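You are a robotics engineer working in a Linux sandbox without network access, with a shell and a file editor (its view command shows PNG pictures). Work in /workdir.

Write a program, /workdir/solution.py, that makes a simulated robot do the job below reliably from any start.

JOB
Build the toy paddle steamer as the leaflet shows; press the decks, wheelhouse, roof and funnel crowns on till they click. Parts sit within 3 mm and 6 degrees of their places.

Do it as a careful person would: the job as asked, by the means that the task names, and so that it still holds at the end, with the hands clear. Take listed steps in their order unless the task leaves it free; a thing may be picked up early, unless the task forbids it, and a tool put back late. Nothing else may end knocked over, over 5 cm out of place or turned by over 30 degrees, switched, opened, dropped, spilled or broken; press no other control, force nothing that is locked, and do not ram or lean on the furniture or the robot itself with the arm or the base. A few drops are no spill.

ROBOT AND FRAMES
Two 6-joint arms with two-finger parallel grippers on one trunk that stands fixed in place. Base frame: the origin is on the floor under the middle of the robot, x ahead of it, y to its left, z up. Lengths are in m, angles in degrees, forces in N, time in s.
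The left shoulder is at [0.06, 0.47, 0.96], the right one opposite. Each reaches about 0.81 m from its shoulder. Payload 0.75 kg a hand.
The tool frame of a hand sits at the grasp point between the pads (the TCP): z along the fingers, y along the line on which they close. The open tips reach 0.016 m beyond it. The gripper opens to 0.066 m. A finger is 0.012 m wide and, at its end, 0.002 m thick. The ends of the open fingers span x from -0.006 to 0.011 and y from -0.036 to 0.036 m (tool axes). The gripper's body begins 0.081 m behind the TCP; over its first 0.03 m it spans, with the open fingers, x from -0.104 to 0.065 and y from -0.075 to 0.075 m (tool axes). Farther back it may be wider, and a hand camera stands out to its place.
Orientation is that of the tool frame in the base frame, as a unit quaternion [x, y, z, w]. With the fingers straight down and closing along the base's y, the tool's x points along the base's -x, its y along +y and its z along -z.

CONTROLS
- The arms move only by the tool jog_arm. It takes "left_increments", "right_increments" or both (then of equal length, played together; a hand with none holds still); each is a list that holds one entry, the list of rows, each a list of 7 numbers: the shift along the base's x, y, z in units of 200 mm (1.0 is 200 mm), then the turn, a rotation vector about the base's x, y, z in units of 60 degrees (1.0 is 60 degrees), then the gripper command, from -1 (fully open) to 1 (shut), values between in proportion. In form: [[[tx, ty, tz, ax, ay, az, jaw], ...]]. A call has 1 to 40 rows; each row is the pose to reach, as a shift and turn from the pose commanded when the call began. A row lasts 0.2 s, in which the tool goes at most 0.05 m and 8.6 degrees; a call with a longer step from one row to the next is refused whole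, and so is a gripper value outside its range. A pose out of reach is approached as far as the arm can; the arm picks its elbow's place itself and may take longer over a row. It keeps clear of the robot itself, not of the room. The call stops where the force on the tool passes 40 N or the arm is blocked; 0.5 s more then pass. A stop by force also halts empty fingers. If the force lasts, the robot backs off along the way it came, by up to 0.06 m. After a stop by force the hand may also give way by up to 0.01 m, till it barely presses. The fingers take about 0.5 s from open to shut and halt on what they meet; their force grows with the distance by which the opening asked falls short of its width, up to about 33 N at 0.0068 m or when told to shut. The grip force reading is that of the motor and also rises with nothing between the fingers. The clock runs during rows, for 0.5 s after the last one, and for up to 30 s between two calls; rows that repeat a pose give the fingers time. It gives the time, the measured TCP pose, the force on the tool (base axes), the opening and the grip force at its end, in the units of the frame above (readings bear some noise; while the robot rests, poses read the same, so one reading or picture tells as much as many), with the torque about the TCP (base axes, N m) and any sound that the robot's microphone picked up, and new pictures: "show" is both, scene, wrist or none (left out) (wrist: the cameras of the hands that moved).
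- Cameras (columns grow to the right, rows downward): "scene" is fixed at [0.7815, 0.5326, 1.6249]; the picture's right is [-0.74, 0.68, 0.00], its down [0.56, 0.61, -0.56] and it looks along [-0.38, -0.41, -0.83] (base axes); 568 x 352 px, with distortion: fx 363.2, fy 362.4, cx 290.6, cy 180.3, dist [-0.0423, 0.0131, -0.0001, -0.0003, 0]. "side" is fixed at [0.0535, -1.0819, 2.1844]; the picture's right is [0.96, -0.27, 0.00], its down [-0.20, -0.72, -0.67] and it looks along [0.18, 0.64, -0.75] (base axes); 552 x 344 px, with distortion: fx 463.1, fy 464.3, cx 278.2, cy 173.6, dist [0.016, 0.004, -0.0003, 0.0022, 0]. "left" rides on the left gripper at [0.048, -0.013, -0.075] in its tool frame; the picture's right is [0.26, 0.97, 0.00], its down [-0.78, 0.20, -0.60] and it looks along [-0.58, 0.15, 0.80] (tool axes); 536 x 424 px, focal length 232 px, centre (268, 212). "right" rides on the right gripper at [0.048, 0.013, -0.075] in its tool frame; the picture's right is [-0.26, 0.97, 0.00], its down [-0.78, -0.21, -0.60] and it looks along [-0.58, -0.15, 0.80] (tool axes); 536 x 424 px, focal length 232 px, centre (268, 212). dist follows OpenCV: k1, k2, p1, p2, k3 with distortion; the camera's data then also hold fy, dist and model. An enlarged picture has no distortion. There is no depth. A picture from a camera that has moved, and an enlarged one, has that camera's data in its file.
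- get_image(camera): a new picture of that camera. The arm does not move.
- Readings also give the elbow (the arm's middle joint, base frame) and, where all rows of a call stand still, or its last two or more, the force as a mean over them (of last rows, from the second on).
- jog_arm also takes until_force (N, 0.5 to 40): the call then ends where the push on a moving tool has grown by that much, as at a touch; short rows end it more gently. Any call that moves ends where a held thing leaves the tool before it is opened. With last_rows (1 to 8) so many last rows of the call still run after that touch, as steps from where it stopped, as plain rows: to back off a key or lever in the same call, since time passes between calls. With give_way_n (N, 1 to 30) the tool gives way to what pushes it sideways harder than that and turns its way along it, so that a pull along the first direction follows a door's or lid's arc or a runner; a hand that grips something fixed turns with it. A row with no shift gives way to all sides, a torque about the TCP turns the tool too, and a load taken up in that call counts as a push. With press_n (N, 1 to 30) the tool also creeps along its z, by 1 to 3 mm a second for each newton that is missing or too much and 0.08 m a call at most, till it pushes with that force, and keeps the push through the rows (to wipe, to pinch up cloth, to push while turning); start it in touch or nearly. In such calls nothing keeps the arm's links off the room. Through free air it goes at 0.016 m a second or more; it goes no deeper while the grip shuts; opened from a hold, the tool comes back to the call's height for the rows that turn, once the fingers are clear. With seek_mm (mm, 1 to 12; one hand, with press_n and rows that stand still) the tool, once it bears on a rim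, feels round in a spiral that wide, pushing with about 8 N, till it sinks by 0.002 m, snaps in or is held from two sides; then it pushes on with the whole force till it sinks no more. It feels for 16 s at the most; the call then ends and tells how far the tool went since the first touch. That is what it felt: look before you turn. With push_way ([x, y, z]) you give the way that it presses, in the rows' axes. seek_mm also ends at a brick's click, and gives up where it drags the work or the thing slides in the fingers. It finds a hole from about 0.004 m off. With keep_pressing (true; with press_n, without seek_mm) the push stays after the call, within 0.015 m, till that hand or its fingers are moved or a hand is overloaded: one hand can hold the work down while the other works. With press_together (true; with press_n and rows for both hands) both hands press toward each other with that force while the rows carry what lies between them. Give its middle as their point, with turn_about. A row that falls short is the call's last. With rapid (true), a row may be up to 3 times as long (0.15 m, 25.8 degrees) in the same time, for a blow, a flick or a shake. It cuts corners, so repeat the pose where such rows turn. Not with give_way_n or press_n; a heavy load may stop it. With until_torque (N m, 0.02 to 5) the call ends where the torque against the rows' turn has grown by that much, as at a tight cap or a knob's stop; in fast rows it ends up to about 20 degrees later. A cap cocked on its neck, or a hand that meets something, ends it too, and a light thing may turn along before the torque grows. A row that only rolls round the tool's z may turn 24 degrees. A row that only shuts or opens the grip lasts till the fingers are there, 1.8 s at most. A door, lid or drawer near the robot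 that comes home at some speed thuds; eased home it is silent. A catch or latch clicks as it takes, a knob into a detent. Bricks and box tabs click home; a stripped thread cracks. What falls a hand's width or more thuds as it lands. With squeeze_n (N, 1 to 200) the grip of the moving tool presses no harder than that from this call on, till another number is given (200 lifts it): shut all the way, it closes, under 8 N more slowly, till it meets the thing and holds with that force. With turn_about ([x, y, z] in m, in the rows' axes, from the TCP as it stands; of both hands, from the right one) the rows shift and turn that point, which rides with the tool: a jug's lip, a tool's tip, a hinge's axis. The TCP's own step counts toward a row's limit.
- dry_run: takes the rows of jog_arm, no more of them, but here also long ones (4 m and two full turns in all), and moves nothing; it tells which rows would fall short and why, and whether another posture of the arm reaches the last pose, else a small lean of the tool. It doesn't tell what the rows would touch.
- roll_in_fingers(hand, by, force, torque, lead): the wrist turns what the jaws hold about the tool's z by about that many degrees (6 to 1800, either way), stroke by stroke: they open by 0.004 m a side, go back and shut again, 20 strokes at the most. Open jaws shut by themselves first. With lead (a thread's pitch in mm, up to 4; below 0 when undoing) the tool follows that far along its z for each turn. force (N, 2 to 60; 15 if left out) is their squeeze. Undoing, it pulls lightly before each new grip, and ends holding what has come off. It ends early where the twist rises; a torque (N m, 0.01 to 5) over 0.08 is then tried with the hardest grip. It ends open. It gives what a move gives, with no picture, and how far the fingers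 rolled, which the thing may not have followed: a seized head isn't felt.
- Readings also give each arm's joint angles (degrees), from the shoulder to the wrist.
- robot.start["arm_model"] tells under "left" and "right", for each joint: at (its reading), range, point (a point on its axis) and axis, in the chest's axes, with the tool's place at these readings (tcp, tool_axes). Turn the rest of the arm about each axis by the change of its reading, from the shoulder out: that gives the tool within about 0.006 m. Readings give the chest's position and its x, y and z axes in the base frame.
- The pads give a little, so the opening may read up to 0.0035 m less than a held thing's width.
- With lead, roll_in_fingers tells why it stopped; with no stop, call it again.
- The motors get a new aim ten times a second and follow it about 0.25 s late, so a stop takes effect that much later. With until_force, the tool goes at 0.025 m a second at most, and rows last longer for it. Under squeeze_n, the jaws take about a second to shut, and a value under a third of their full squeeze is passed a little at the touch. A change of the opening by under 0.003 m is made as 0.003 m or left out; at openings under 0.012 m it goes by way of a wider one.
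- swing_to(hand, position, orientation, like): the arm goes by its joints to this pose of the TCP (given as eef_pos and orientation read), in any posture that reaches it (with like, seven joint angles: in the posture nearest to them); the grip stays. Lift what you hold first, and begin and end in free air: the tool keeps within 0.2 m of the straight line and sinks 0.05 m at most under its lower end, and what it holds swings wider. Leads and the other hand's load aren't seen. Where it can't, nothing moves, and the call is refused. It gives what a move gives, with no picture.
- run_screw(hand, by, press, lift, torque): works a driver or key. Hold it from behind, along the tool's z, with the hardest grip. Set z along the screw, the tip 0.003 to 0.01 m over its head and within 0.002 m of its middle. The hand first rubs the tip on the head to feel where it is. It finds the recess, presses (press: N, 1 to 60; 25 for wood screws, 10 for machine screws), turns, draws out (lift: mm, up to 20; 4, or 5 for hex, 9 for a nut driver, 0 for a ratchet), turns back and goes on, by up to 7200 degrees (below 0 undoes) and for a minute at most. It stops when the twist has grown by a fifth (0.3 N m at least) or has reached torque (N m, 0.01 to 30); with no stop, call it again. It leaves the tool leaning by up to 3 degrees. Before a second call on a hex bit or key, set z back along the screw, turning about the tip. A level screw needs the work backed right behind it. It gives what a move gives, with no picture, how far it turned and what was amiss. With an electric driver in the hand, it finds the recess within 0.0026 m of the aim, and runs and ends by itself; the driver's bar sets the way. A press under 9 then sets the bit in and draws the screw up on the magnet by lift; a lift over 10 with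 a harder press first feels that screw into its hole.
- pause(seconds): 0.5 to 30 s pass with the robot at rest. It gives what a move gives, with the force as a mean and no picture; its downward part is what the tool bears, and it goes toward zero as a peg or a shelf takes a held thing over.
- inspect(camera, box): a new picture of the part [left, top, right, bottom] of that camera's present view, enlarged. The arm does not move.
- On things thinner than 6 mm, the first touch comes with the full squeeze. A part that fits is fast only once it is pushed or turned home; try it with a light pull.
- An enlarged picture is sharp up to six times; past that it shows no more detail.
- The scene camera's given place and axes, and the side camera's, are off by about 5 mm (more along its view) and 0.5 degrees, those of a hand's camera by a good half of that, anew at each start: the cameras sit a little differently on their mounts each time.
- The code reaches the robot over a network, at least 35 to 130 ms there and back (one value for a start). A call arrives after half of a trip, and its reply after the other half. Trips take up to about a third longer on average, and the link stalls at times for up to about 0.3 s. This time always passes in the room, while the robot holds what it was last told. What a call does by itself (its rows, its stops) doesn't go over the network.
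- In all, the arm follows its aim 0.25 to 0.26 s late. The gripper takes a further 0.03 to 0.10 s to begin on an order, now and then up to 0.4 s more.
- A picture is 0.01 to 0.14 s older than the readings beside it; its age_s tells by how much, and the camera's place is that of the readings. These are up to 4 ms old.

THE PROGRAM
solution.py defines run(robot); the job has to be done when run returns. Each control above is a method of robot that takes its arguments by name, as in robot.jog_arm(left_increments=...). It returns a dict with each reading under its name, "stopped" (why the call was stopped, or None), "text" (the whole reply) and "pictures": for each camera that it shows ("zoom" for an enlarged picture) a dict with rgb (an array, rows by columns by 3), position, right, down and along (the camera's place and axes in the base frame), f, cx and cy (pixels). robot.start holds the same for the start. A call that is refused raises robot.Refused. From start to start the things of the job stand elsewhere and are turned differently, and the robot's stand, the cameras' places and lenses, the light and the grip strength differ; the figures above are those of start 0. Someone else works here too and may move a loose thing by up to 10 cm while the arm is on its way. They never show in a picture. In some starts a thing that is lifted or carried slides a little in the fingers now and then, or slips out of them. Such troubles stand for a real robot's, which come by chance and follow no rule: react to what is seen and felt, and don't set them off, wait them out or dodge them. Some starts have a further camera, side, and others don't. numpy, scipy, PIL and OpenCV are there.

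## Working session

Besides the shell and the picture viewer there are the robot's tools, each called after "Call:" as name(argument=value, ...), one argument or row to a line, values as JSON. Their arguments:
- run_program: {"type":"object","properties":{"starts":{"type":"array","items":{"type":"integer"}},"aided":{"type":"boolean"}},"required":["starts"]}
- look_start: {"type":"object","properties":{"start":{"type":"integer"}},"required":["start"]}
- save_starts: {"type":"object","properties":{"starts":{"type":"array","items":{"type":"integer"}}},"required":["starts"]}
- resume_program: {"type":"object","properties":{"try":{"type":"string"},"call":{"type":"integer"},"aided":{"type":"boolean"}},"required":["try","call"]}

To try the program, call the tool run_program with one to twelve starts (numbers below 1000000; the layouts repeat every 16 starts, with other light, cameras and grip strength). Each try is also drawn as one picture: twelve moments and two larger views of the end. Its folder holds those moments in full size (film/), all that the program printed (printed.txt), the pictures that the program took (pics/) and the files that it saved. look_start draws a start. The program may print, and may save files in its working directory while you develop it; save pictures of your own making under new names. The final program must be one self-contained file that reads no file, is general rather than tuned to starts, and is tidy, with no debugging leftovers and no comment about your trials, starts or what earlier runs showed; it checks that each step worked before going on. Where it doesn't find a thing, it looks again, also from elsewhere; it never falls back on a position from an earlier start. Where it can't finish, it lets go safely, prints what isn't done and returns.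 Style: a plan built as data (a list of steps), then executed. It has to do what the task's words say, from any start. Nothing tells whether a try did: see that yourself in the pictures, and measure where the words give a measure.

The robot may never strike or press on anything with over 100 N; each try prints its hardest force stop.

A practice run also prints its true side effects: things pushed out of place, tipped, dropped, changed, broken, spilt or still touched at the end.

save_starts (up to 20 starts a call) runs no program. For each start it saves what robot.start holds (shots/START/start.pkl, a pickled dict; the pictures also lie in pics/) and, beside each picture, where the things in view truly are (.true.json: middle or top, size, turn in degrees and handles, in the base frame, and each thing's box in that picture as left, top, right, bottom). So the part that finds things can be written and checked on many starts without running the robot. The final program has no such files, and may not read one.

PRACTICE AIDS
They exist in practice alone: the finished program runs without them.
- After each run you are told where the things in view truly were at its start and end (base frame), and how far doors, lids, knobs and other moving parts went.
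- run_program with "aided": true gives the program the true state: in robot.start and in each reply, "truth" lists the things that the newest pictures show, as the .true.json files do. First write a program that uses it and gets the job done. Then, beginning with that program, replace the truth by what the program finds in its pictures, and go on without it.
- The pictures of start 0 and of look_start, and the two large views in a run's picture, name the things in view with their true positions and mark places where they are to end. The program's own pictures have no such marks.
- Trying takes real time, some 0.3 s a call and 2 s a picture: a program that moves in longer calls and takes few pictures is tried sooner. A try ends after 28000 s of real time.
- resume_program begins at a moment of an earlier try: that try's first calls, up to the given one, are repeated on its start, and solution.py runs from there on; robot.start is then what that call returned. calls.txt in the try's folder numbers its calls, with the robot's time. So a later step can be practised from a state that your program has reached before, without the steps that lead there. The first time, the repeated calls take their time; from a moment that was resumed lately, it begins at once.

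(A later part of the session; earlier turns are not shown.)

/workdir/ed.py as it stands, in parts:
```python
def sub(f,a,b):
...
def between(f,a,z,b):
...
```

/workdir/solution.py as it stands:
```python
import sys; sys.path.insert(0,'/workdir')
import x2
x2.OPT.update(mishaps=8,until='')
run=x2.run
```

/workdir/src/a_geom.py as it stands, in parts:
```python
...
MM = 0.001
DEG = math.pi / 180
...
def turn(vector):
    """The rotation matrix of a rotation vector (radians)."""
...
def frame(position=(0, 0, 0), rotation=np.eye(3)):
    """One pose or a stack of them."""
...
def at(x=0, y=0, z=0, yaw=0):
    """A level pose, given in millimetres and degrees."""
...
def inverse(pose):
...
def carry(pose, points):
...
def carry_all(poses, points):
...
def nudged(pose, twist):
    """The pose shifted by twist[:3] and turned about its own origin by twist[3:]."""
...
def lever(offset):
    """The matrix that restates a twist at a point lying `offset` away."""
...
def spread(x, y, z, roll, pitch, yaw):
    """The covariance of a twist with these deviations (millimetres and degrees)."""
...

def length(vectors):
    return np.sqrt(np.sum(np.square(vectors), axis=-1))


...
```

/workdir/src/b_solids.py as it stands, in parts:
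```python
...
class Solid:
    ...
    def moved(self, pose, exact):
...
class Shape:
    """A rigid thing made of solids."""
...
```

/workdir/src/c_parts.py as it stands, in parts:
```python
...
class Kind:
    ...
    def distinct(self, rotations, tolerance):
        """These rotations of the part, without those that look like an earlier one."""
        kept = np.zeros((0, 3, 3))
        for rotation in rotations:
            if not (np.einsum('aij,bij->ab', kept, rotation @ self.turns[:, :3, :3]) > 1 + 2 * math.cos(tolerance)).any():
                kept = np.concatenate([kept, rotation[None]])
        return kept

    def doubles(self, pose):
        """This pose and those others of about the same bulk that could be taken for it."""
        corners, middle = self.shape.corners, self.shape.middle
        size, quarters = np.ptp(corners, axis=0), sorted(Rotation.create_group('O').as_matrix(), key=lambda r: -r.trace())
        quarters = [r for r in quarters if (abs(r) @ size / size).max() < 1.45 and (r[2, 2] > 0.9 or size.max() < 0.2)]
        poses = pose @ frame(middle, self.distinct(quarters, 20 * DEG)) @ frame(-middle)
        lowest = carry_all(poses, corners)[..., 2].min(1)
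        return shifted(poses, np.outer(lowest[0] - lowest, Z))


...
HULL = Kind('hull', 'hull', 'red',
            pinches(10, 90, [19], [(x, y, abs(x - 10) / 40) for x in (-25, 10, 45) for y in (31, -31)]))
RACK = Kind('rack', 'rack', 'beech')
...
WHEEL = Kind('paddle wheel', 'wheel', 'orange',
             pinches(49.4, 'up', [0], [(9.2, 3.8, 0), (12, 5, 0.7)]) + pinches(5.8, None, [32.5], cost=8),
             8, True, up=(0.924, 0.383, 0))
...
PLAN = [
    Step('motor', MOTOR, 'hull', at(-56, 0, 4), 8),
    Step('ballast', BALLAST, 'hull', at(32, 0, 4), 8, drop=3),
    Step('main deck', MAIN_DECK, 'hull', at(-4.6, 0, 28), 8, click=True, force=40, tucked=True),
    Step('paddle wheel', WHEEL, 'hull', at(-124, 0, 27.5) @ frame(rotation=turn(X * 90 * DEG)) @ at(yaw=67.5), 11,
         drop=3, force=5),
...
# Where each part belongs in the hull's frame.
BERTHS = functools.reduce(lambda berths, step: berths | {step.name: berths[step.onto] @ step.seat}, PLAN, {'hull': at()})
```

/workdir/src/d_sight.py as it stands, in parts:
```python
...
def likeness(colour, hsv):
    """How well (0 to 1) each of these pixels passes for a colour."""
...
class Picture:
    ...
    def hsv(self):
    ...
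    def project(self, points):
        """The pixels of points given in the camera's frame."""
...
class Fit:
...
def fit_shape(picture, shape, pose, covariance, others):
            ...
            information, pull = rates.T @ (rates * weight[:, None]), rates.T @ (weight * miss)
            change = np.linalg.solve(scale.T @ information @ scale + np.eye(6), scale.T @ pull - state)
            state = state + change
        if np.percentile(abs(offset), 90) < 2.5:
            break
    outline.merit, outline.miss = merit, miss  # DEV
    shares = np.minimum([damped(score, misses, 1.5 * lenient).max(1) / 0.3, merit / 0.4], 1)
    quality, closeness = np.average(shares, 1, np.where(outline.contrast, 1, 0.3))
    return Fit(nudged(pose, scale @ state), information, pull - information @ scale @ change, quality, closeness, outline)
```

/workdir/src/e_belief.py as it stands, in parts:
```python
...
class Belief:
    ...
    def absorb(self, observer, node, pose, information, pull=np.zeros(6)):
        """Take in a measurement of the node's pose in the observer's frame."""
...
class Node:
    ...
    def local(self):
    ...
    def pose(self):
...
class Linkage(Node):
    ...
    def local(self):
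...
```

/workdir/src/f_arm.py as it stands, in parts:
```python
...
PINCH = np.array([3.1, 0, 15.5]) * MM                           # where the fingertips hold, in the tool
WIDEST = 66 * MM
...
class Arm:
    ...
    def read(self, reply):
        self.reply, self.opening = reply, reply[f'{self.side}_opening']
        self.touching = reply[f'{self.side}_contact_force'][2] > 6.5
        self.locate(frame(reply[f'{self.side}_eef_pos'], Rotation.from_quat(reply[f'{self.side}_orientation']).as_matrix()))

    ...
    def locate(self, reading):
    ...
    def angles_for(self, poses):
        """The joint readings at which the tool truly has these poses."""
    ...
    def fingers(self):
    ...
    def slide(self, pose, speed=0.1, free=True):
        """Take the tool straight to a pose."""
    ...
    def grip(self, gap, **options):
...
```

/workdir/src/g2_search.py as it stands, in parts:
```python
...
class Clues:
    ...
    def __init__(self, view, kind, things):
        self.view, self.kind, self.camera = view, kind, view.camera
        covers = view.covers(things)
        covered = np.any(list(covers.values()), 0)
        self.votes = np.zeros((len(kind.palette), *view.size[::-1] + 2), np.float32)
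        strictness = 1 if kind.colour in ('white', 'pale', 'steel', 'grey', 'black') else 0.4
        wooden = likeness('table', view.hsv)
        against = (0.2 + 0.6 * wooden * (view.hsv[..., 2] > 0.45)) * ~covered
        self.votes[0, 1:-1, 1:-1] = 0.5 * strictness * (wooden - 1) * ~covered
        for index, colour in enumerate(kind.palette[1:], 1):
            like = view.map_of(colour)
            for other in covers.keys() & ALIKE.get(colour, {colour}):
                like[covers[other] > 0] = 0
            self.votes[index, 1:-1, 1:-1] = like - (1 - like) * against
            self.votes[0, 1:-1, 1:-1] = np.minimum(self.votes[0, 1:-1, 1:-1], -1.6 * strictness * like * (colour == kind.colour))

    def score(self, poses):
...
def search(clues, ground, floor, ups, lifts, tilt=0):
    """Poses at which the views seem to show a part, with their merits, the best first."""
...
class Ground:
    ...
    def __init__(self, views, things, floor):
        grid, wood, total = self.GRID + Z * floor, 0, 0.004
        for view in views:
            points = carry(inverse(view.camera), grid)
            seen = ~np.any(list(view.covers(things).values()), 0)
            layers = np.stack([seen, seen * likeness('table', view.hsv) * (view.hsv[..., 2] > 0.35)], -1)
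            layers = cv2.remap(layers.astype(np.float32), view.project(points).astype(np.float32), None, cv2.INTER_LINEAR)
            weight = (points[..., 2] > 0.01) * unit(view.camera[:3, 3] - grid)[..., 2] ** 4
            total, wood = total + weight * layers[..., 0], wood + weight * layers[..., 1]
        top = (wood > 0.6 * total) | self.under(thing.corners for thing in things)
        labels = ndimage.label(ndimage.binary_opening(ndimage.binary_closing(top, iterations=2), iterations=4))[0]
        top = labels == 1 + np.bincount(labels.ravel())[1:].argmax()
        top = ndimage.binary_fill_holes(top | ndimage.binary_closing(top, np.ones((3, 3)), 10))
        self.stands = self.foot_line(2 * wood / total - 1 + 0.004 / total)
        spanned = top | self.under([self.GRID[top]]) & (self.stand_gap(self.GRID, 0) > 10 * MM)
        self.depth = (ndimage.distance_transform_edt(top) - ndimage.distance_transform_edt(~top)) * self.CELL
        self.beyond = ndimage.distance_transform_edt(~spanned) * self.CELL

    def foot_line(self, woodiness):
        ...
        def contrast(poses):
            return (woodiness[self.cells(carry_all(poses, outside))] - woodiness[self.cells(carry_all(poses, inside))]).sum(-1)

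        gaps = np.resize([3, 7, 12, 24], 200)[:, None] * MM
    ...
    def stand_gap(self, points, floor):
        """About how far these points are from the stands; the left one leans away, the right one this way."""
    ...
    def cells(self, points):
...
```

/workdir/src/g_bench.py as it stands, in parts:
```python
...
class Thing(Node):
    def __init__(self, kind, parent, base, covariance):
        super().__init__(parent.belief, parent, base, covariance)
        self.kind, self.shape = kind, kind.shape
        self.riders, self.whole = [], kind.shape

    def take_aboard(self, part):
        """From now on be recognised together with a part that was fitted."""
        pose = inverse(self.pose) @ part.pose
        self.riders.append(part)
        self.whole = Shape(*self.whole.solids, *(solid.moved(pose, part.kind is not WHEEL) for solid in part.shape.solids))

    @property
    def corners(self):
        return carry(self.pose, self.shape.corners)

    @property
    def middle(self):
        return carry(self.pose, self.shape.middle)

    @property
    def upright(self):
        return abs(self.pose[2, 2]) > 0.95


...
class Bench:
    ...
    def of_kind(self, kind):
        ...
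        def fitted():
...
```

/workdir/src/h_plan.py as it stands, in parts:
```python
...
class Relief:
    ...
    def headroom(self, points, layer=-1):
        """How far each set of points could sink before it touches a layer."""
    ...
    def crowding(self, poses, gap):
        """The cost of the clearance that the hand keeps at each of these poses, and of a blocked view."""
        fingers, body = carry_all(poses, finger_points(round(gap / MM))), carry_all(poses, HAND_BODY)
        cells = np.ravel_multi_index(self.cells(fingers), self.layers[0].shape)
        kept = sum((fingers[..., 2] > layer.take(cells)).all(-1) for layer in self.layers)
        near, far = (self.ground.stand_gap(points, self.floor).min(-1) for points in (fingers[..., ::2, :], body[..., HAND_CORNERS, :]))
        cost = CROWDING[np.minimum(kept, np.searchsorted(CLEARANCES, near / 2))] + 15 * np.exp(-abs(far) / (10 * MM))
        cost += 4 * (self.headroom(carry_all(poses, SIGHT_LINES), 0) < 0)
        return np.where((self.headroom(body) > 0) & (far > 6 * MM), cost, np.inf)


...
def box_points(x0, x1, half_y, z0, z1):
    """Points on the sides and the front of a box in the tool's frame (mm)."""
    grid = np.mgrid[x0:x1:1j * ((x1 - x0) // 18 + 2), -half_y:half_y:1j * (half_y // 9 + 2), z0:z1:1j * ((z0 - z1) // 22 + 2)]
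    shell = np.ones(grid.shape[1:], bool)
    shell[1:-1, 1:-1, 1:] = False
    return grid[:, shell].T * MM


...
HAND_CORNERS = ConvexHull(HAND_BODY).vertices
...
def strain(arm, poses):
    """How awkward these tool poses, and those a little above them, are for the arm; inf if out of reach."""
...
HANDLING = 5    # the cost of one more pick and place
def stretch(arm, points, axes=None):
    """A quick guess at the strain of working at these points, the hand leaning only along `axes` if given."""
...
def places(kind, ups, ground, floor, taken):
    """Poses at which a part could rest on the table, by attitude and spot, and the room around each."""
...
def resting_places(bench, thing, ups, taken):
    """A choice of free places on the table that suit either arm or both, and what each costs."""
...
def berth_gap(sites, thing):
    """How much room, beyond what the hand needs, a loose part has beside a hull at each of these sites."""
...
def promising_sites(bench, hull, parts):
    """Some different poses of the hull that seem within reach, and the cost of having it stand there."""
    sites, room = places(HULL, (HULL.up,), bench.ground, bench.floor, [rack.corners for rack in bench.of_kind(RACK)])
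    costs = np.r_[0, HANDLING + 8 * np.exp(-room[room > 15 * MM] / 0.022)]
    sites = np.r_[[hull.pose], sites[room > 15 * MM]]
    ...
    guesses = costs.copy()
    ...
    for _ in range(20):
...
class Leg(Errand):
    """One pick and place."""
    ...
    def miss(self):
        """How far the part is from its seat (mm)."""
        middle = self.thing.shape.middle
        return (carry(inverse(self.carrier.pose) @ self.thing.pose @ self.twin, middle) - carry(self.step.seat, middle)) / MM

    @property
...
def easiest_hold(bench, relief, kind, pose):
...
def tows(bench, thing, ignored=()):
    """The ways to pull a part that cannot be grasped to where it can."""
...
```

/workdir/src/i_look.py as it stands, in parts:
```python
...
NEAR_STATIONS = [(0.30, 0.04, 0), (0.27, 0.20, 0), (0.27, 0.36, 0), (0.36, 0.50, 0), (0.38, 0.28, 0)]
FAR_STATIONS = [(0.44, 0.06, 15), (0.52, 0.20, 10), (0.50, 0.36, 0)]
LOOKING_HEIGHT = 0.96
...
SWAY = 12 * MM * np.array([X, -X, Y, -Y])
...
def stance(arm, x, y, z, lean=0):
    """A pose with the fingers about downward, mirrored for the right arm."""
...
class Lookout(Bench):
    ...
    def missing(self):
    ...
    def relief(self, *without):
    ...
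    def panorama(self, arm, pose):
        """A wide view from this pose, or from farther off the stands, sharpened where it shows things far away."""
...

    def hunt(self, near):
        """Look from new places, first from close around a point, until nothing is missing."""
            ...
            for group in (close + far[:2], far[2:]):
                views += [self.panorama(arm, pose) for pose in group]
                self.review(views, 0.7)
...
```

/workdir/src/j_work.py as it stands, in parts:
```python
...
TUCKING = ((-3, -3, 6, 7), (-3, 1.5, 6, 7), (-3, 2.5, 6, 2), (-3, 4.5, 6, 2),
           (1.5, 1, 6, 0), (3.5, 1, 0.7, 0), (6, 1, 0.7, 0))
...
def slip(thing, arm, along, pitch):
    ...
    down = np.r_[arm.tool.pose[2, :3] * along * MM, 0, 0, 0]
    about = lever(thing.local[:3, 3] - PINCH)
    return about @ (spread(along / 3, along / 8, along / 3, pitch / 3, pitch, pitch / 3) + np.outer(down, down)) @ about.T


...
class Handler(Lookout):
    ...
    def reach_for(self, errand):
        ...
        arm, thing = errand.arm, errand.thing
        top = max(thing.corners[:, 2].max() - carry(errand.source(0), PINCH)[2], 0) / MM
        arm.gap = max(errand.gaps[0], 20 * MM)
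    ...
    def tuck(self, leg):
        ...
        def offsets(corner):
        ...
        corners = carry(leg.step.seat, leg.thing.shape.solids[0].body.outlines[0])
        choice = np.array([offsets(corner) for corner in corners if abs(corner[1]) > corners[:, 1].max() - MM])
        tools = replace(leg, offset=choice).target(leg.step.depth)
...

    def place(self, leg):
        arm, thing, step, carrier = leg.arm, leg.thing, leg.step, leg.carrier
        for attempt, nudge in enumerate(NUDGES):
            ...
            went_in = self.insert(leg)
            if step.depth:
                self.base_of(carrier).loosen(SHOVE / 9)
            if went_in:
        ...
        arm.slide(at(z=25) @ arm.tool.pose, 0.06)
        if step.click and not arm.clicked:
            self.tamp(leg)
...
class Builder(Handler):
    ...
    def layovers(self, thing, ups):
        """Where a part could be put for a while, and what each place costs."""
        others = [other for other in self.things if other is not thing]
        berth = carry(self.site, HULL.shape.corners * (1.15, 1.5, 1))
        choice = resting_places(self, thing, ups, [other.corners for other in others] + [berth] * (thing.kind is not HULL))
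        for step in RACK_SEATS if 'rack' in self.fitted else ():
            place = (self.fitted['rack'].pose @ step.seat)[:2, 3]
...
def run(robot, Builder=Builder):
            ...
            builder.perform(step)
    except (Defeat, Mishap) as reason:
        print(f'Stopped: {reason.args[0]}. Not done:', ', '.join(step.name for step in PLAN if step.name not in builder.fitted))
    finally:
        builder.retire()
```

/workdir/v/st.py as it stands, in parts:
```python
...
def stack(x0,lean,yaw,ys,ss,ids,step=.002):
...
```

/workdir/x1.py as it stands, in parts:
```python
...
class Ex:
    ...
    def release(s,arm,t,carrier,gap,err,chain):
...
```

View /workdir/runs/055_start112/film.png

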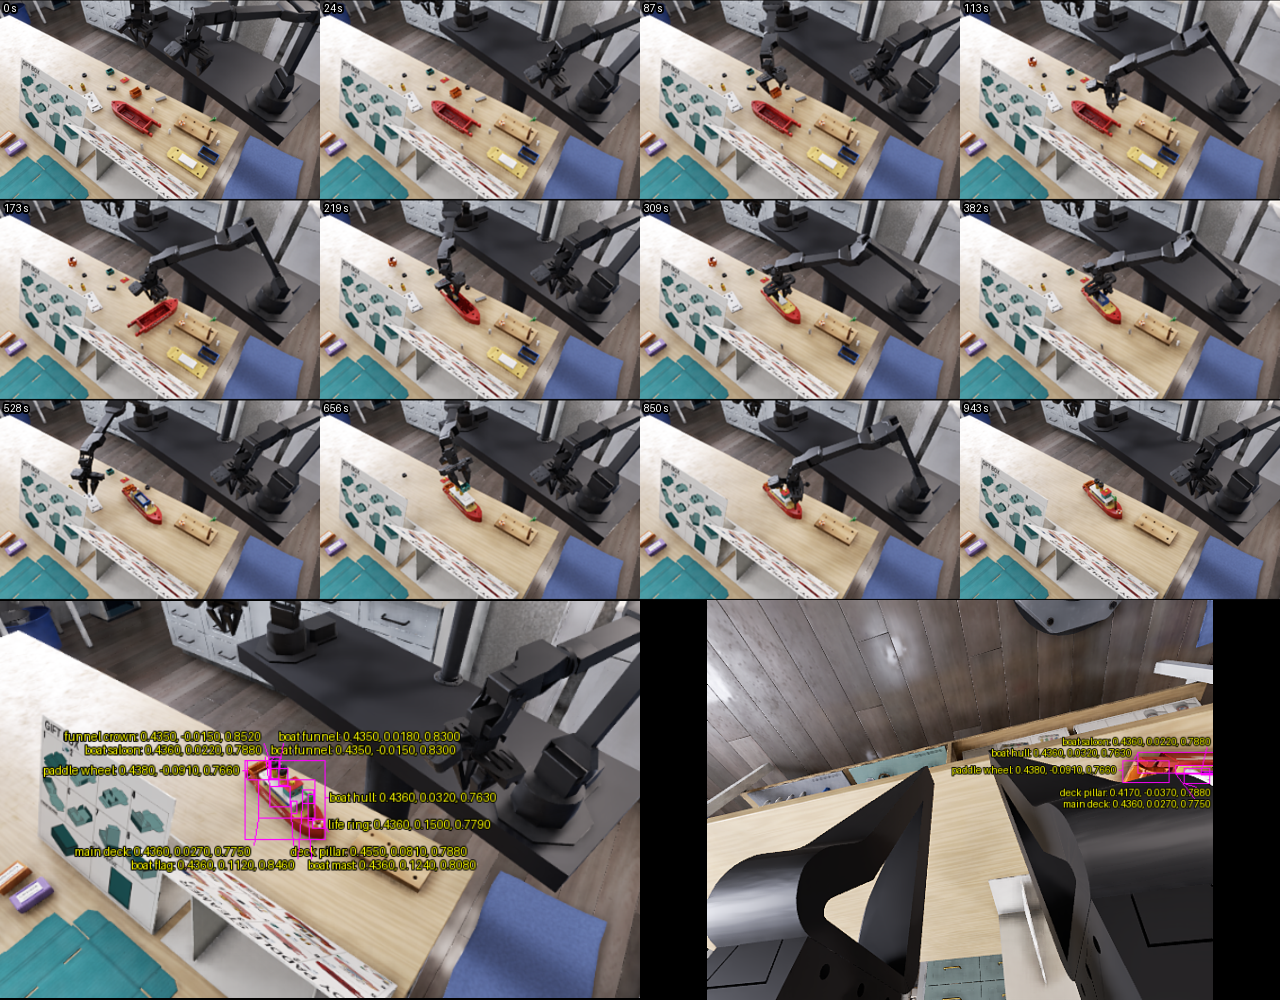

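```bash
cd /workdir && cat build.py src/header.txt; for f in src/*.py; do awk -v f=$f 'length>120 && !/# DEV/ {print f":"NR": "length}' $f; done; python -m pyflakes --version; python -m pycodestyle --version; which ruff black flake8
```

```text
"""Concatenate src into a self-contained file."""
import re,sys
ORDER='a_geom b_solids c_parts d_sight e_belief f_arm g_bench g2_search h_plan i_look j_work'.split()
out=[open('/workdir/src/header.txt').read()]
for f in ORDER:
    L=[l for l in open(f'/workdir/src/{f}.py').read().split('\n') if not re.match(r'from \w+ import \*',l) and '# DEV' not in l]
    out.append('\n'.join(L).strip('\n')+'\n\n\n')
s=''.join(out).rstrip('\n')+'\n'
s=s.replace('def run(robot, Builder=Builder)','def run(robot)')
assert 'note' not in s.replace('denote','') and 'DEV' not in s
open(sys.argv[1] if len(sys.argv)>1 else '/workdir/solution.py','w').write(s)
compile(s,'s','exec'); print(s.count('\n'),'lines; long:',sum(len(l)>120 for l in s.split('\n')))
"""Builds the toy paddle steamer.

PLAN lists the leaflet's steps and `run` carries them out. The hand cameras find the parts by colour
and measure them by fitting their shapes to edges; the same measurements calibrate the arms.
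Each step is checked by the grip's opening, by sight and, where a part has to click, by ear.
"""
src/c_parts.py:123: 122
src/c_parts.py:130: 122
src/c_parts.py:209: 121
src/d_sight.py:273: 122
src/f_arm.py:60: 124
src/g2_search.py:53: 129
src/g2_search.py:217: 122
src/g2_search.py:232: 127
src/g_bench.py:16: 123
src/h_plan.py:47: 136
src/h_plan.py:69: 126
src/h_plan.py:234: 122
src/h_plan.py:328: 125
src/h_plan.py:351: 149
src/h_plan.py:355: 124
src/h_plan.py:362: 124
src/h_plan.py:415: 125
src/i_look.py:55: 125
src/i_look.py:129: 124
src/i_look.py:167: 125
src/i_look.py:183: 134
src/i_look.py:186: 123
src/j_work.py:22: 122
src/j_work.py:45: 121
src/j_work.py:142: 132
src/j_work.py:224: 124
src/j_work.py:225: 145
src/j_work.py:268: 123
src/j_work.py:271: 125
src/j_work.py:290: 122
src/j_work.py:301: 122
src/j_work.py:414: 128
python3.13: No module named pyflakes
python3.13: No module named pycodestyle
which: no ruff in (/usr/local/sbin:/usr/local/bin:/usr/sbin:/usr/bin:/sbin:/bin)
which: no black in (/usr/local/sbin:/usr/local/bin:/usr/sbin:/usr/bin:/sbin:/bin)
which: no flake8 in (/usr/local/sbin:/usr/local/bin:/usr/sbin:/usr/bin:/sbin:/bin)
```

```bash
cd /workdir && cat > e1.py <<'EOF'
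from ed import *
sub('c_parts.py','''            if not (np.einsum('aij,bij->ab', kept, rotation @ self.turns[:, :3, :3]) > 1 + 2 * math.cos(tolerance)).any():
''','''            traces = np.einsum('aij,bij->ab', kept, rotation @ self.turns[:, :3, :3])
            if not (traces > 1 + 2 * math.cos(tolerance)).any():
''')
sub('c_parts.py','''        corners, middle = self.shape.corners, self.shape.middle
        size, quarters = np.ptp(corners, axis=0), sorted(Rotation.create_group('O').as_matrix(), key=lambda r: -r.trace())
''','''        corners, middle, size = self.shape.corners, self.shape.middle, np.ptp(self.shape.corners, axis=0)
        quarters = sorted(Rotation.create_group('O').as_matrix(), key=lambda rotation: -rotation.trace())
''')
sub('c_parts.py','''BERTHS = functools.reduce(lambda berths, step: berths | {step.name: berths[step.onto] @ step.seat}, PLAN, {'hull': at()})''',
'''BERTHS = functools.reduce(lambda berths, step: berths | {step.name: berths[step.onto] @ step.seat},
                          PLAN, {'hull': at()})''')
sub('d_sight.py','''    return Fit(nudged(pose, scale @ state), information, pull - information @ scale @ change, quality, closeness, outline)''',
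'''    pull = pull - information @ scale @ change
    return Fit(nudged(pose, scale @ state), information, pull, quality, closeness, outline)''')
sub('f_arm.py','''        self.locate(frame(reply[f'{self.side}_eef_pos'], Rotation.from_quat(reply[f'{self.side}_orientation']).as_matrix()))''',
'''        rotation = Rotation.from_quat(reply[f'{self.side}_orientation']).as_matrix()
        self.locate(frame(reply[f'{self.side}_eef_pos'], rotation))''')
sub('g2_search.py','''        self.votes[0, 1:-1, 1:-1] = 0.5 * strictness * (wooden - 1) * ~covered
''','''        votes = self.votes[:, 1:-1, 1:-1]
        votes[0] = 0.5 * strictness * (wooden - 1) * ~covered
''')
sub('g2_search.py','''            self.votes[index, 1:-1, 1:-1] = like - (1 - like) * against
            self.votes[0, 1:-1, 1:-1] = np.minimum(self.votes[0, 1:-1, 1:-1], -1.6 * strictness * like * (colour == kind.colour))
''','''            votes[index] = like - (1 - like) * against
            votes[0] = np.minimum(votes[0], -1.6 * strictness * like * (colour == kind.colour))
''')
sub('g2_search.py','''            layers = np.stack([seen, seen * likeness('table', view.hsv) * (view.hsv[..., 2] > 0.35)], -1)
            layers = cv2.remap(layers.astype(np.float32), view.project(points).astype(np.float32), None, cv2.INTER_LINEAR)
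''','''            layers = np.stack([seen, seen * likeness('table', view.hsv) * (view.hsv[..., 2] > 0.35)], -1)
            layers = cv2.remap(np.float32(layers), np.float32(view.project(points)), None, cv2.INTER_LINEAR)
''')
sub('g2_search.py','''            return (woodiness[self.cells(carry_all(poses, outside))] - woodiness[self.cells(carry_all(poses, inside))]).sum(-1)
''','''            before, behind = (woodiness[self.cells(carry_all(poses, points))] for points in (outside, inside))
            return (before - behind).sum(-1)
''')
sub('g_bench.py','''        self.riders.append(part)
        self.whole = Shape(*self.whole.solids, *(solid.moved(pose, part.kind is not WHEEL) for solid in part.shape.solids))
''','''        solids = [solid.moved(pose, exact=part.kind is not WHEEL) for solid in part.shape.solids]
        self.riders.append(part)
        self.whole = Shape(*self.whole.solids, *solids)
''')
sub('h_plan.py','''        near, far = (self.ground.stand_gap(points, self.floor).min(-1) for points in (fingers[..., ::2, :], body[..., HAND_CORNERS, :]))
''','''        near = self.ground.stand_gap(fingers[..., ::2, :], self.floor).min(-1)
        far = self.ground.stand_gap(body[..., HAND_CORNERS, :], self.floor).min(-1)
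''')
sub('h_plan.py','''    grid = np.mgrid[x0:x1:1j * ((x1 - x0) // 18 + 2), -half_y:half_y:1j * (half_y // 9 + 2), z0:z1:1j * ((z0 - z1) // 22 + 2)]
''','''    grid = np.mgrid[x0:x1:1j * ((x1 - x0) // 18 + 2),
                    -half_y:half_y:1j * (half_y // 9 + 2),
                    z0:z1:1j * ((z0 - z1) // 22 + 2)]
''')
sub('h_plan.py','''    sites, room = places(HULL, (HULL.up,), bench.ground, bench.floor, [rack.corners for rack in bench.of_kind(RACK)])
''','''    taken = [rack.corners for rack in bench.of_kind(RACK)]
    sites, room = places(HULL, (HULL.up,), bench.ground, bench.floor, taken)
''')
EOF
python e1.py; for f in src/*.py; do awk -v f=$f 'length>120 && !/# DEV/ {print f":"NR": "$0}' $f; done
```

```text
src/h_plan.py:237:     gap = length(np.stack([local[..., 0] - local[..., 0].clip(-125 * MM, 102 * MM), local[..., 1]], -1)).min(-1) - 36 * MM
src/h_plan.py:332:         return (carry(inverse(self.carrier.pose) @ self.thing.pose @ self.twin, middle) - carry(self.step.seat, middle)) / MM
src/h_plan.py:355:     costs = np.array([[hold.costs for hold in row] for row in rated]) * (1 + np.c_[[final and step.depth > 0 for step, final in zip(steps, finals)]])
src/h_plan.py:359:     totals, following, _ = csgraph.dijkstra(legs.T, indices=np.flatnonzero(finals), min_only=True, return_predecessors=True)
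src/h_plan.py:366:     return Leg(bench.arms[side], thing, totals[0], inverse(thing.pose) @ start.tools[row], (start.gaps[row], end.gaps[row]),
src/h_plan.py:419:         if easiest_hold(bench, bench.relief(thing, *gone), thing.kind, thing.pose) < np.inf or any(tows(bench, thing, gone)):
src/i_look.py:55:             room = [relief.headroom(points + sway) - 12 * MM for sway in SWAY] + [points[..., 2].min(1) - self.floor - least]
src/i_look.py:129:         found = [(merit, double) for merit, pose in search(clues, self.ground, self.floor, ups, lifts, tilt) if merit > 0.15
src/i_look.py:167:             views += [self.panorama(arm, stance(arm, x, y, LOOKING_HEIGHT, lean)) for arm in arms for x, y, lean in stations]
src/i_look.py:183:             close = np.array([[stance(arm, near[0] + ahead + dx / 2, y + aside + dy, self.floor + 0.13, lean) for lean in (0, 15, 30)]
src/i_look.py:186:             far = [stance(arm, x + dx, y + dy, LOOKING_HEIGHT - 0.02, lean) for x, y, lean in NEAR_STATIONS + FAR_STATIONS]
src/j_work.py:22:     return about @ (spread(along / 3, along / 8, along / 3, pitch / 3, pitch, pitch / 3) + np.outer(down, down)) @ about.T
src/j_work.py:45:         flat = not base and abs(thing.pose[2, 2]) > math.cos(3 * DEG) and thing.corners[:, 2].min() < self.floor + 2 * MM
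src/j_work.py:142:             return [at(x * ahead, y * aside) @ frame(corner, turn(Y * x * pitch * DEG) @ turn(-X * y * roll * DEG)) @ frame(-corner)
src/j_work.py:224:             self.belief.absorb(carrier, thing, step.seat @ inverse(leg.twin), np.diag([1, 1, 0, 0, 0, 0]) / (0.7 * MM) ** 2)
src/j_work.py:225:         thing.put(carrier, step.seat @ inverse(leg.twin), spread(0.7, 0.7, 1.5, 1.5, 1.5, 3) if step.depth else spread(2, 2, 0.1, 0.05, 0.05, 3))
src/j_work.py:268:         choice = resting_places(self, thing, ups, [other.corners for other in others] + [berth] * (thing.kind is not HULL))
src/j_work.py:271:             if step.kind is thing.kind and all(length(other.corners[:, :2] - place).min() > 15 * MM for other in self.loose):
src/j_work.py:290:                 choice[step] += min(4 * HANDLING, *(stretch(arm, berth) + stretch(arm, pose[:3, 3]) for arm in self.arms))
src/j_work.py:301:             if other is not thing and (covering or berth_gap(self.site, other) < (0 if thing.kind is HULL else -10 * MM)):
src/j_work.py:414:         print(f'Stopped: {reason.args[0]}. Not done:', ', '.join(step.name for step in PLAN if step.name not in builder.fitted))
```

```bash
cd /workdir && cat > e1.py <<'EOF'
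from ed import *
import re,glob
sub('a_geom.py','''def length(vectors):''','''def level_spread(shift, yaw):
    """The same for a thing that stands flat on the table."""
    return spread(shift, shift, 0.1, 0.05, 0.05, yaw)


def length(vectors):''')
for f in glob.glob('src/[g-j]*.py'):
    s=open(f).read(); s=re.sub(r'spread\(([\d.]+), \1, 0\.1, 0\.05, 0\.05, ([\d.]+)\)',r'level_spread(\1, \2)',s); open(f,'w').write(s)
sub('h_plan.py','''    gap = length(np.stack([local[..., 0] - local[..., 0].clip(-125 * MM, 102 * MM), local[..., 1]], -1)).min(-1) - 36 * MM
''','''    keel = local[..., :2].clip((-125 * MM, 0), (102 * MM, 0))
    gap = length(local[..., :2] - keel).min(-1) - 36 * MM
''')
sub('h_plan.py','''        middle = self.thing.shape.middle
        return (carry(inverse(self.carrier.pose) @ self.thing.pose @ self.twin, middle) - carry(self.step.seat, middle)) / MM
''','''        pose, middle = inverse(self.carrier.pose) @ self.thing.pose @ self.twin, self.thing.shape.middle
        return (carry(pose, middle) - carry(self.step.seat, middle)) / MM
''')
sub('h_plan.py','''    costs = np.array([[hold.costs for hold in row] for row in rated]) * (1 + np.c_[[final and step.depth > 0 for step, final in zip(steps, finals)]])
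''','''    care = np.array([2 if final and step.depth else 1 for step, final in zip(steps, finals)])
    costs = np.array([[hold.costs for hold in row] for row in rated]) * care[:, None]
''')
sub('h_plan.py','''    totals, following, _ = csgraph.dijkstra(legs.T, indices=np.flatnonzero(finals), min_only=True, return_predecessors=True)
''','''    totals, following, _ = csgraph.dijkstra(legs.T, indices=np.flatnonzero(finals), min_only=True,
                                            return_predecessors=True)
''')
sub('h_plan.py','''    return Leg(bench.arms[side], thing, totals[0], inverse(thing.pose) @ start.tools[row], (start.gaps[row], end.gaps[row]),
               steps[stop], bench.fitted[steps[stop].onto], grasps.widths[row], grasp, grasp @ inverse(last))
''','''    return Leg(bench.arms[side], thing, cost=totals[0], reach=inverse(thing.pose) @ start.tools[row],
               gaps=(start.gaps[row], end.gaps[row]), step=steps[stop], carrier=bench.fitted[steps[stop].onto],
               width=grasps.widths[row], grasp=grasp, twin=grasp @ inverse(last))
''')
sub('h_plan.py','''        if easiest_hold(bench, bench.relief(thing, *gone), thing.kind, thing.pose) < np.inf or any(tows(bench, thing, gone)):
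''','''        hold = easiest_hold(bench, bench.relief(thing, *gone), thing.kind, thing.pose)
        if hold < np.inf or any(tows(bench, thing, gone)):
''')
sub('i_look.py','''            room = [relief.headroom(points + sway) - 12 * MM for sway in SWAY] + [points[..., 2].min(1) - self.floor - least]
            need = path[:, 2, 3] - np.min(room, 0)
''','''            room = [relief.headroom(points + sway) - 12 * MM for sway in SWAY]
            need = path[:, 2, 3] - np.min(room + [points[..., 2].min(1) - self.floor - least], 0)
''')
sub('i_look.py','''        found = [(merit, double) for merit, pose in search(clues, self.ground, self.floor, ups, lifts, tilt) if merit > 0.15
''','''        found = search(clues, self.ground, self.floor, ups, lifts, tilt)
        found = [(merit, double) for merit, pose in found if merit > 0.15
''')
sub('i_look.py','''            views += [self.panorama(arm, stance(arm, x, y, LOOKING_HEIGHT, lean)) for arm in arms for x, y, lean in stations]
''','''            for arm, (x, y, lean) in itertools.product(arms, stations):
                views.append(self.panorama(arm, stance(arm, x, y, LOOKING_HEIGHT, lean)))
''')
between('i_look.py','''    def hunt(self, near):''','''                views += [self.panorama(arm, pose) for pose in group]''','''    def viewpoints(self, arm, near, dx, dy):
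        """Two groups of poses to look from, set off by (dx, dy): those around a point, and the others."""
        x, y = near[0] + dx / 2, near[1] * np.sign(SHOULDERS[arm.side][1]) + dy
        close = np.array([[stance(arm, x + ahead, y + aside, self.floor + 0.13, lean) for lean in (0, 15, 30)]
                          for ahead, aside in ((0, 0.07), (-0.05, 0), (0, -0.07))])
        close = [poses[strains.argmin()] for poses, strains in zip(close, strain(arm, close)) if strains.min() < 9]
        far = [stance(arm, x + dx, y + dy, LOOKING_HEIGHT - 0.02, lean) for x, y, lean in NEAR_STATIONS + FAR_STATIONS]
        far = [pose for pose in far if not np.isnan(arm.angles_for(pose)).any()]
        far.sort(key=lambda pose: length((pose[:3, 3] + 0.05 * X - near)[:2]))
        return close + far[:2], far[2:]

    def hunt(self, near):
        """Look from new places, first from close around a point, until nothing is missing."""
        views, (dx, dy) = [], self.random.uniform(-0.025, 0.025, 2)
        for arm in sorted(self.arms, key=lambda arm: stretch(arm, near)):
            arm.gap = WIDEST
            for group in self.viewpoints(arm, near, dx, dy):
''')
sub('j_work.py','''    about = lever(thing.local[:3, 3] - PINCH)
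    return about @ (spread(along / 3, along / 8, along / 3, pitch / 3, pitch, pitch / 3) + np.outer(down, down)) @ about.T
''','''    at_pads = spread(along / 3, along / 8, along / 3, pitch / 3, pitch, pitch / 3) + np.outer(down, down)
    about = lever(thing.local[:3, 3] - PINCH)
    return about @ at_pads @ about.T
''')
sub('g_bench.py','''    @property
    def upright(self):''','''    @property
    def bottom(self):
        return self.corners[:, 2].min()

    @property
    def top(self):
        return self.corners[:, 2].max()

    @property
    def upright(self):''')
for f in glob.glob('src/[g-j]*.py'):
    s=open(f).read(); s=s.replace('thing.corners[:, 2].min()','thing.bottom').replace('thing.corners[:, 2].max()','thing.top'); open(f,'w').write(s)
sub('j_work.py','''            return [at(x * ahead, y * aside) @ frame(corner, turn(Y * x * pitch * DEG) @ turn(-X * y * roll * DEG)) @ frame(-corner)
                    for ahead, aside, pitch, roll in TUCKING]
''','''            for ahead, aside, pitch, roll in TUCKING:
                tilt = turn(Y * x * pitch * DEG) @ turn(-X * y * roll * DEG)
                yield at(x * ahead, y * aside) @ frame(corner, tilt) @ frame(-corner)
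''')
sub('j_work.py','''np.array([offsets(corner) for corner in corners if''','''np.array([list(offsets(corner)) for corner in corners if''')
between('j_work.py','''        if step.depth:
            self.belief.absorb(carrier, thing''','''        if step.click and not arm.clicked:''','''        self.release(leg)
''')
sub('j_work.py','''    def place(self, leg):
''','''    def release(self, leg):
        """Leave the held part at its seat and draw the fingers up."""
        arm, thing, seat = leg.arm, leg.thing, leg.step.seat @ inverse(leg.twin)
        if leg.step.depth:
            self.belief.absorb(leg.carrier, thing, seat, np.diag([1, 1, 0, 0, 0, 0]) / (0.7 * MM) ** 2)
        thing.put(leg.carrier, seat, spread(0.7, 0.7, 1.5, 1.5, 1.5, 3) if leg.step.depth else level_spread(2, 3))
        arm.load = None
        arm.grip(leg.gaps[1])
        arm.slide(at(z=25) @ arm.tool.pose, 0.06)

    def place(self, leg):
        """Set the held part into its seat, aiming anew where it jams, and check the result."""
''')
sub('j_work.py','''        others = [other for other in self.things if other is not thing]
        berth = carry(self.site, HULL.shape.corners * (1.15, 1.5, 1))
        choice = resting_places(self, thing, ups, [other.corners for other in others] + [berth] * (thing.kind is not HULL))
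''','''        taken = [other.corners for other in self.things if other is not thing]
        if thing.kind is not HULL:
            taken.append(carry(self.site, HULL.shape.corners * (1.15, 1.5, 1)))
        choice = resting_places(self, thing, ups, taken)
''')
sub('j_work.py','''            if step.kind is thing.kind and all(length(other.corners[:, :2] - place).min() > 15 * MM for other in self.loose):
''','''            vacant = all(length(other.corners[:, :2] - place).min() > 15 * MM for other in self.loose)
            if step.kind is thing.kind and vacant:
''')
sub('j_work.py','''                choice[step] += min(4 * HANDLING, *(stretch(arm, berth) + stretch(arm, pose[:3, 3]) for arm in self.arms))
''','''                onward = min(stretch(arm, pose[:3, 3]) + stretch(arm, berth) for arm in self.arms)
                choice[step] += min(4 * HANDLING, onward)
''')
sub('j_work.py','''            if other is not thing and (covering or berth_gap(self.site, other) < (0 if thing.kind is HULL else -10 * MM)):
''','''            crowding = berth_gap(self.site, other) < (0 if thing.kind is HULL else -10 * MM)
            if other is not thing and (covering or crowding):
''')
sub('j_work.py','''    except (Defeat, Mishap) as reason:
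        print(f'Stopped: {reason.args[0]}. Not done:', ', '.join(step.name for step in PLAN if step.name not in builder.fitted))
''','''    except (Defeat, Mishap, robot.Refused) as reason:
        undone = ', '.join(step.name for step in PLAN if step.name not in builder.fitted)
        print(f'Stopped: {reason.args[0]}. Not done: {undone}.')
''')
EOF
python e1.py; cat ed.py; python build.py v/sol_try.py; sed -n 175,205p src/i_look.py; sed -n 205,245p src/j_work.py; cat x2.py | head -120
```

```text
def sub(f,a,b):
    f='/workdir/src/'+f if '/' not in f else f
    s=open(f).read(); assert s.count(a)==1,(f,s.count(a),a); open(f,'w').write(s.replace(a,b,1))
def between(f,a,z,b):
    f='/workdir/src/'+f if '/' not in f else f
    s=open(f).read(); i=s.index(a); j=s.index(z,i+1) if z else len(s); open(f,'w').write(s[:i]+b+s[j:])
2529 lines; long: 0
        self.note('stock', [kind.name for kind in self.missing], self.floor)  # DEV
        views.clear()
        if self.missing:
            self.hunt(np.array([0.45, 0.3, 0]))

    def viewpoints(self, arm, near, dx, dy):
        """Two groups of poses to look from, set off by (dx, dy): those around a point, and the others."""
        x, y = near[0] + dx / 2, near[1] * np.sign(SHOULDERS[arm.side][1]) + dy
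        close = np.array([[stance(arm, x + ahead, y + aside, self.floor + 0.13, lean) for lean in (0, 15, 30)]
                          for ahead, aside in ((0, 0.07), (-0.05, 0), (0, -0.07))])
        close = [poses[strains.argmin()] for poses, strains in zip(close, strain(arm, close)) if strains.min() < 9]
        far = [stance(arm, x + dx, y + dy, LOOKING_HEIGHT - 0.02, lean) for x, y, lean in NEAR_STATIONS + FAR_STATIONS]
        far = [pose for pose in far if not np.isnan(arm.angles_for(pose)).any()]
        far.sort(key=lambda pose: length((pose[:3, 3] + 0.05 * X - near)[:2]))
        return close + far[:2], far[2:]

    def hunt(self, near):
        """Look from new places, first from close around a point, until nothing is missing."""
        views, (dx, dy) = [], self.random.uniform(-0.025, 0.025, 2)
        for arm in sorted(self.arms, key=lambda arm: stretch(arm, near)):
            arm.gap = WIDEST
            for group in self.viewpoints(arm, near, dx, dy):
                views += [self.panorama(arm, pose) for pose in group]
                self.review(views, 0.7)
                self.note('hunt', [kind.name for kind in self.missing])  # DEV
                if not self.missing:
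                    return
                    self.state(arm, 'tamp %d' % force, (arm.tool.pose - aim(0))[:3, 3] / MM)  # DEV
            arm.slide(aim(16), 0.06)
            if arm.clicked:
                return
        raise Mishap(f'the {thing.kind.name} does not click')

    def release(self, leg):
        """Leave the held part at its seat and draw the fingers up."""
        arm, thing, seat = leg.arm, leg.thing, leg.step.seat @ inverse(leg.twin)
        if leg.step.depth:
            self.belief.absorb(leg.carrier, thing, seat, np.diag([1, 1, 0, 0, 0, 0]) / (0.7 * MM) ** 2)
        thing.put(leg.carrier, seat, spread(0.7, 0.7, 1.5, 1.5, 1.5, 3) if leg.step.depth else level_spread(2, 3))
        arm.load = None
        arm.grip(leg.gaps[1])
        arm.slide(at(z=25) @ arm.tool.pose, 0.06)

    def place(self, leg):
        """Set the held part into its seat, aiming anew where it jams, and check the result."""
        arm, thing, step, carrier = leg.arm, leg.thing, leg.step, leg.carrier
        for attempt, nudge in enumerate(NUDGES):
            leg.offset = at(*nudge)
            if attempt or not leg.engaged:
                self.bring(leg)
                (self.tuck if step.tucked else self.align)(leg)
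            went_in = self.insert(leg)
            if step.depth:
                self.base_of(carrier).loosen(SHOVE / 9)
            if went_in:
                break
        else:
            raise Mishap(f'the {thing.kind.name} does not go in', self.base_of(carrier))
        self.release(leg)
        if step.click and not arm.clicked:
            self.tamp(leg)
        self.check_seat(leg)

    def check_seat(self, leg):
        """Make sure by sight that a part sits where it was to go."""
        thing, step = leg.thing, leg.step
        sight = self.look_at(leg.arm, thing)
        turned = turn_vector((inverse(step.seat) @ thing.local @ leg.twin)[:3, :3]) / DEG
"""Logging harness round the real program."""
import os; os.environ['OPENBLAS_NUM_THREADS']='1'
import sys,time,pickle,resource; sys.path[:0]=['/workdir','/workdir/src']
from j_work import *
import j_work,pshapes
from rec import Rec,records
cv2.setNumThreads(1)
np.set_printoptions(suppress=True,linewidth=200,precision=3)
U=np.repeat([MM,DEG],3)
OPT=dict(mishaps=5,until=None)
def tilt(T): return angle_between(T[:3,2],-Z)/DEG
class Logged(Builder):
    def __init__(s,robot):
        s.fits=[]; s.words=[]; s.t0=time.time(); super().__init__(robot)
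    def note(s,*a): print(f'[{s.robot.n} {s.robot.t:.0f}s]',*a,file=open('log.txt','a'))
    def recover(s,*a):
        OPT['mishaps']-=1
        if OPT['mishaps']<0: raise Defeat('dev limit')
        super().recover(*a)
    def perform(s,step):
        super().perform(step)
        if step.name==OPT['until']: raise Defeat('dev stop')
    def noted_fit(s,view,t,fit):
        if fit:
            d=twist_between(t.seen_from(view.arm.camera)[0],fit.pose)/U
            s.fits.append((fit.outline,fit.pose)); s.words.append(f'{t.kind.name} {fit.quality:.2f} d{length(d[:3]):.1f}/{length(d[3:]):.1f}')
    def photograph(s,*a): s.fits=[]; s.words=[]; dump(s,f's/{s.robot.n+1}.pkl'); return super().photograph(*a)
    def looked(s,view):
        os.makedirs('o',exist_ok=True); cv2.imwrite(f'o/{s.robot.n}.jpg',pshapes.draw(view,s.fits)); s.note('  look','; '.join(s.words))
    def state(s,arm,tag,miss):
        r=arm.reply; h=arm.side
        s.note('  '+tag,miss.round(1),'F',r[h+'_contact_force'],{k:v for k,v in r.items() if not k.startswith(('left_','right_','chest','left joints','right joints')) and k not in('t','text','pictures','truth') and v} or '')
    def noted_leg(s,l):
        if hasattr(s.robot,'n'): dump(s,f's/L{s.robot.n}.pkl')
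        if isinstance(l,Tow): return s.note('LEG TOW',l.thing.kind.name,l.arm.side,'%.1f'%l.cost,l.pull.round(3),(carry(l.reach,PINCH)/MM).round(),round(tilt(l.source(0))))
        T=l.thing.pose@l.reach; E=l.carrier.pose@l.step.seat@inverse(l.twin)@l.grasp
        s.note('LEG',l.thing.kind.name,'->',l.step.name,l.arm.side,'cost %.1f tilt %.0f/%.0f skew %.0f'%(l.cost,tilt(T),tilt(E),length(twist_between(l.reach,l.grasp)[3:])/DEG),'pinch',(carry(l.grasp,PINCH)/MM).round(0),'spare',((np.array(l.gaps)-l.width)/MM).round(),T[:2,3].round(2),E[:2,3].round(2),'real %.0f cpu %.0f rss %d'%(time.time()-s.t0,time.process_time(),resource.getrusage(0).ru_maxrss/1024))
import c_parts
CONST=[k for k in vars(c_parts).values() if isinstance(k,Kind)]+PLAN+list(SHAPES.values())+RACK_SEATS
def dump(b,path):
    class P(pickle.Pickler):
        def persistent_id(s,o):
            if o is b.robot: return 'robot'
            if o is b.ground and o is not None: return 'ground'
            if o is b.fits: return 'list'
            if isinstance(o,(Kind,Step,Shape)): return next((i for i,c in enumerate(CONST) if c is o),None)
    d=os.path.dirname(path); os.makedirs(d,exist_ok=True)
    if getattr(dump,'g',0) is not b.ground: pickle.dump(b.ground,open(d+'/ground.pkl','wb')); dump.g=b.ground
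    P(open(path,'wb')).dump(b)
def undump(path,robot):
    class Q(pickle.Unpickler):
        def persistent_load(s,i): return robot if i=='robot' else [] if i=='list' else pickle.load(open(os.path.dirname(path)+'/ground.pkl','rb')) if i=='ground' else CONST[i]
    b=Q(open(path,'rb')).load()
    b.ground.__dict__.setdefault('beyond',(-b.ground.depth).clip(0))
    for a in b.arms: a.__dict__.setdefault('sounds',[])
    return b
def run(robot): j_work.run(Rec(robot),Logged)
def resume(robot,folder,n):
    r=Rec(robot); r.start=next(records(f'/workdir/runs/{folder}/rec.pkl'))[2]; r.n=n; b=undump(f'/workdir/runs/{folder}/s/L{n}.pkl',r)
    Logged.take_stock=lambda s:None; b.t0=time.time()
    if 'hull' in b.fitted: Logged.site_hull=lambda s:None
    j_work.run(r,lambda r:b)
class Play:
    """Gives back recorded replies."""
    class End(Exception): pass
    def __init__(s,folder): s.it=records(f'/workdir/runs/{folder}/rec.pkl'); s.start=next(s.it)[2]; s.n=0; s.t=0
    def __getattr__(s,name):
        def call(**kw):
            r=next(s.it,None)
            if not r or r[0]!=name: raise Play.End(s.n)
            s.n+=1; s.t=r[2].get('t',s.t); return r[2]
        return call
```

```bash
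cd /workdir && cat > e1.py <<'EOF'
from ed import *
sub('i_look.py','''        x, y = near[0] + dx / 2, near[1] * np.sign(SHOULDERS[arm.side][1]) + dy
        close = np.array([[stance(arm, x + ahead, y + aside, self.floor + 0.13, lean) for lean in (0, 15, 30)]
                          for ahead, aside in ((0, 0.07), (-0.05, 0), (0, -0.07))])
''','''        middle = np.array([near[0] + dx / 2, near[1] * np.sign(SHOULDERS[arm.side][1]) + dy])
        close = np.array([[stance(arm, x, y, self.floor + 0.13, lean) for lean in (0, 15, 30)]
                          for x, y in middle + ((0, 0.07), (-0.05, 0), (0, -0.07))])
''')
EOF
python e1.py; timeout 500 python dry.py 4 2>&1 | tail -3 | cut -c1-300; cat solution.py
```

```text
TOW 17.923192888639885 [-0.04  0.02 -0.  ] [-0.06  0.04  0.01] 34.00000000000002
4 78s 29 legs  roof>:r7/5 padd>:r8/8 hull:r7/10 moto>:l21/5 ball:r18/15 mast>:l26/31 main>:l47/55 main>:r27/35 padd:r14/13 salo>:l20/5 pill:l14/35 mast:l30/60 flag>:l69/18 flag>:r39/50
import sys; sys.path.insert(0,'/workdir')
import x2
x2.OPT.update(mishaps=8,until='')
run=x2.run
```

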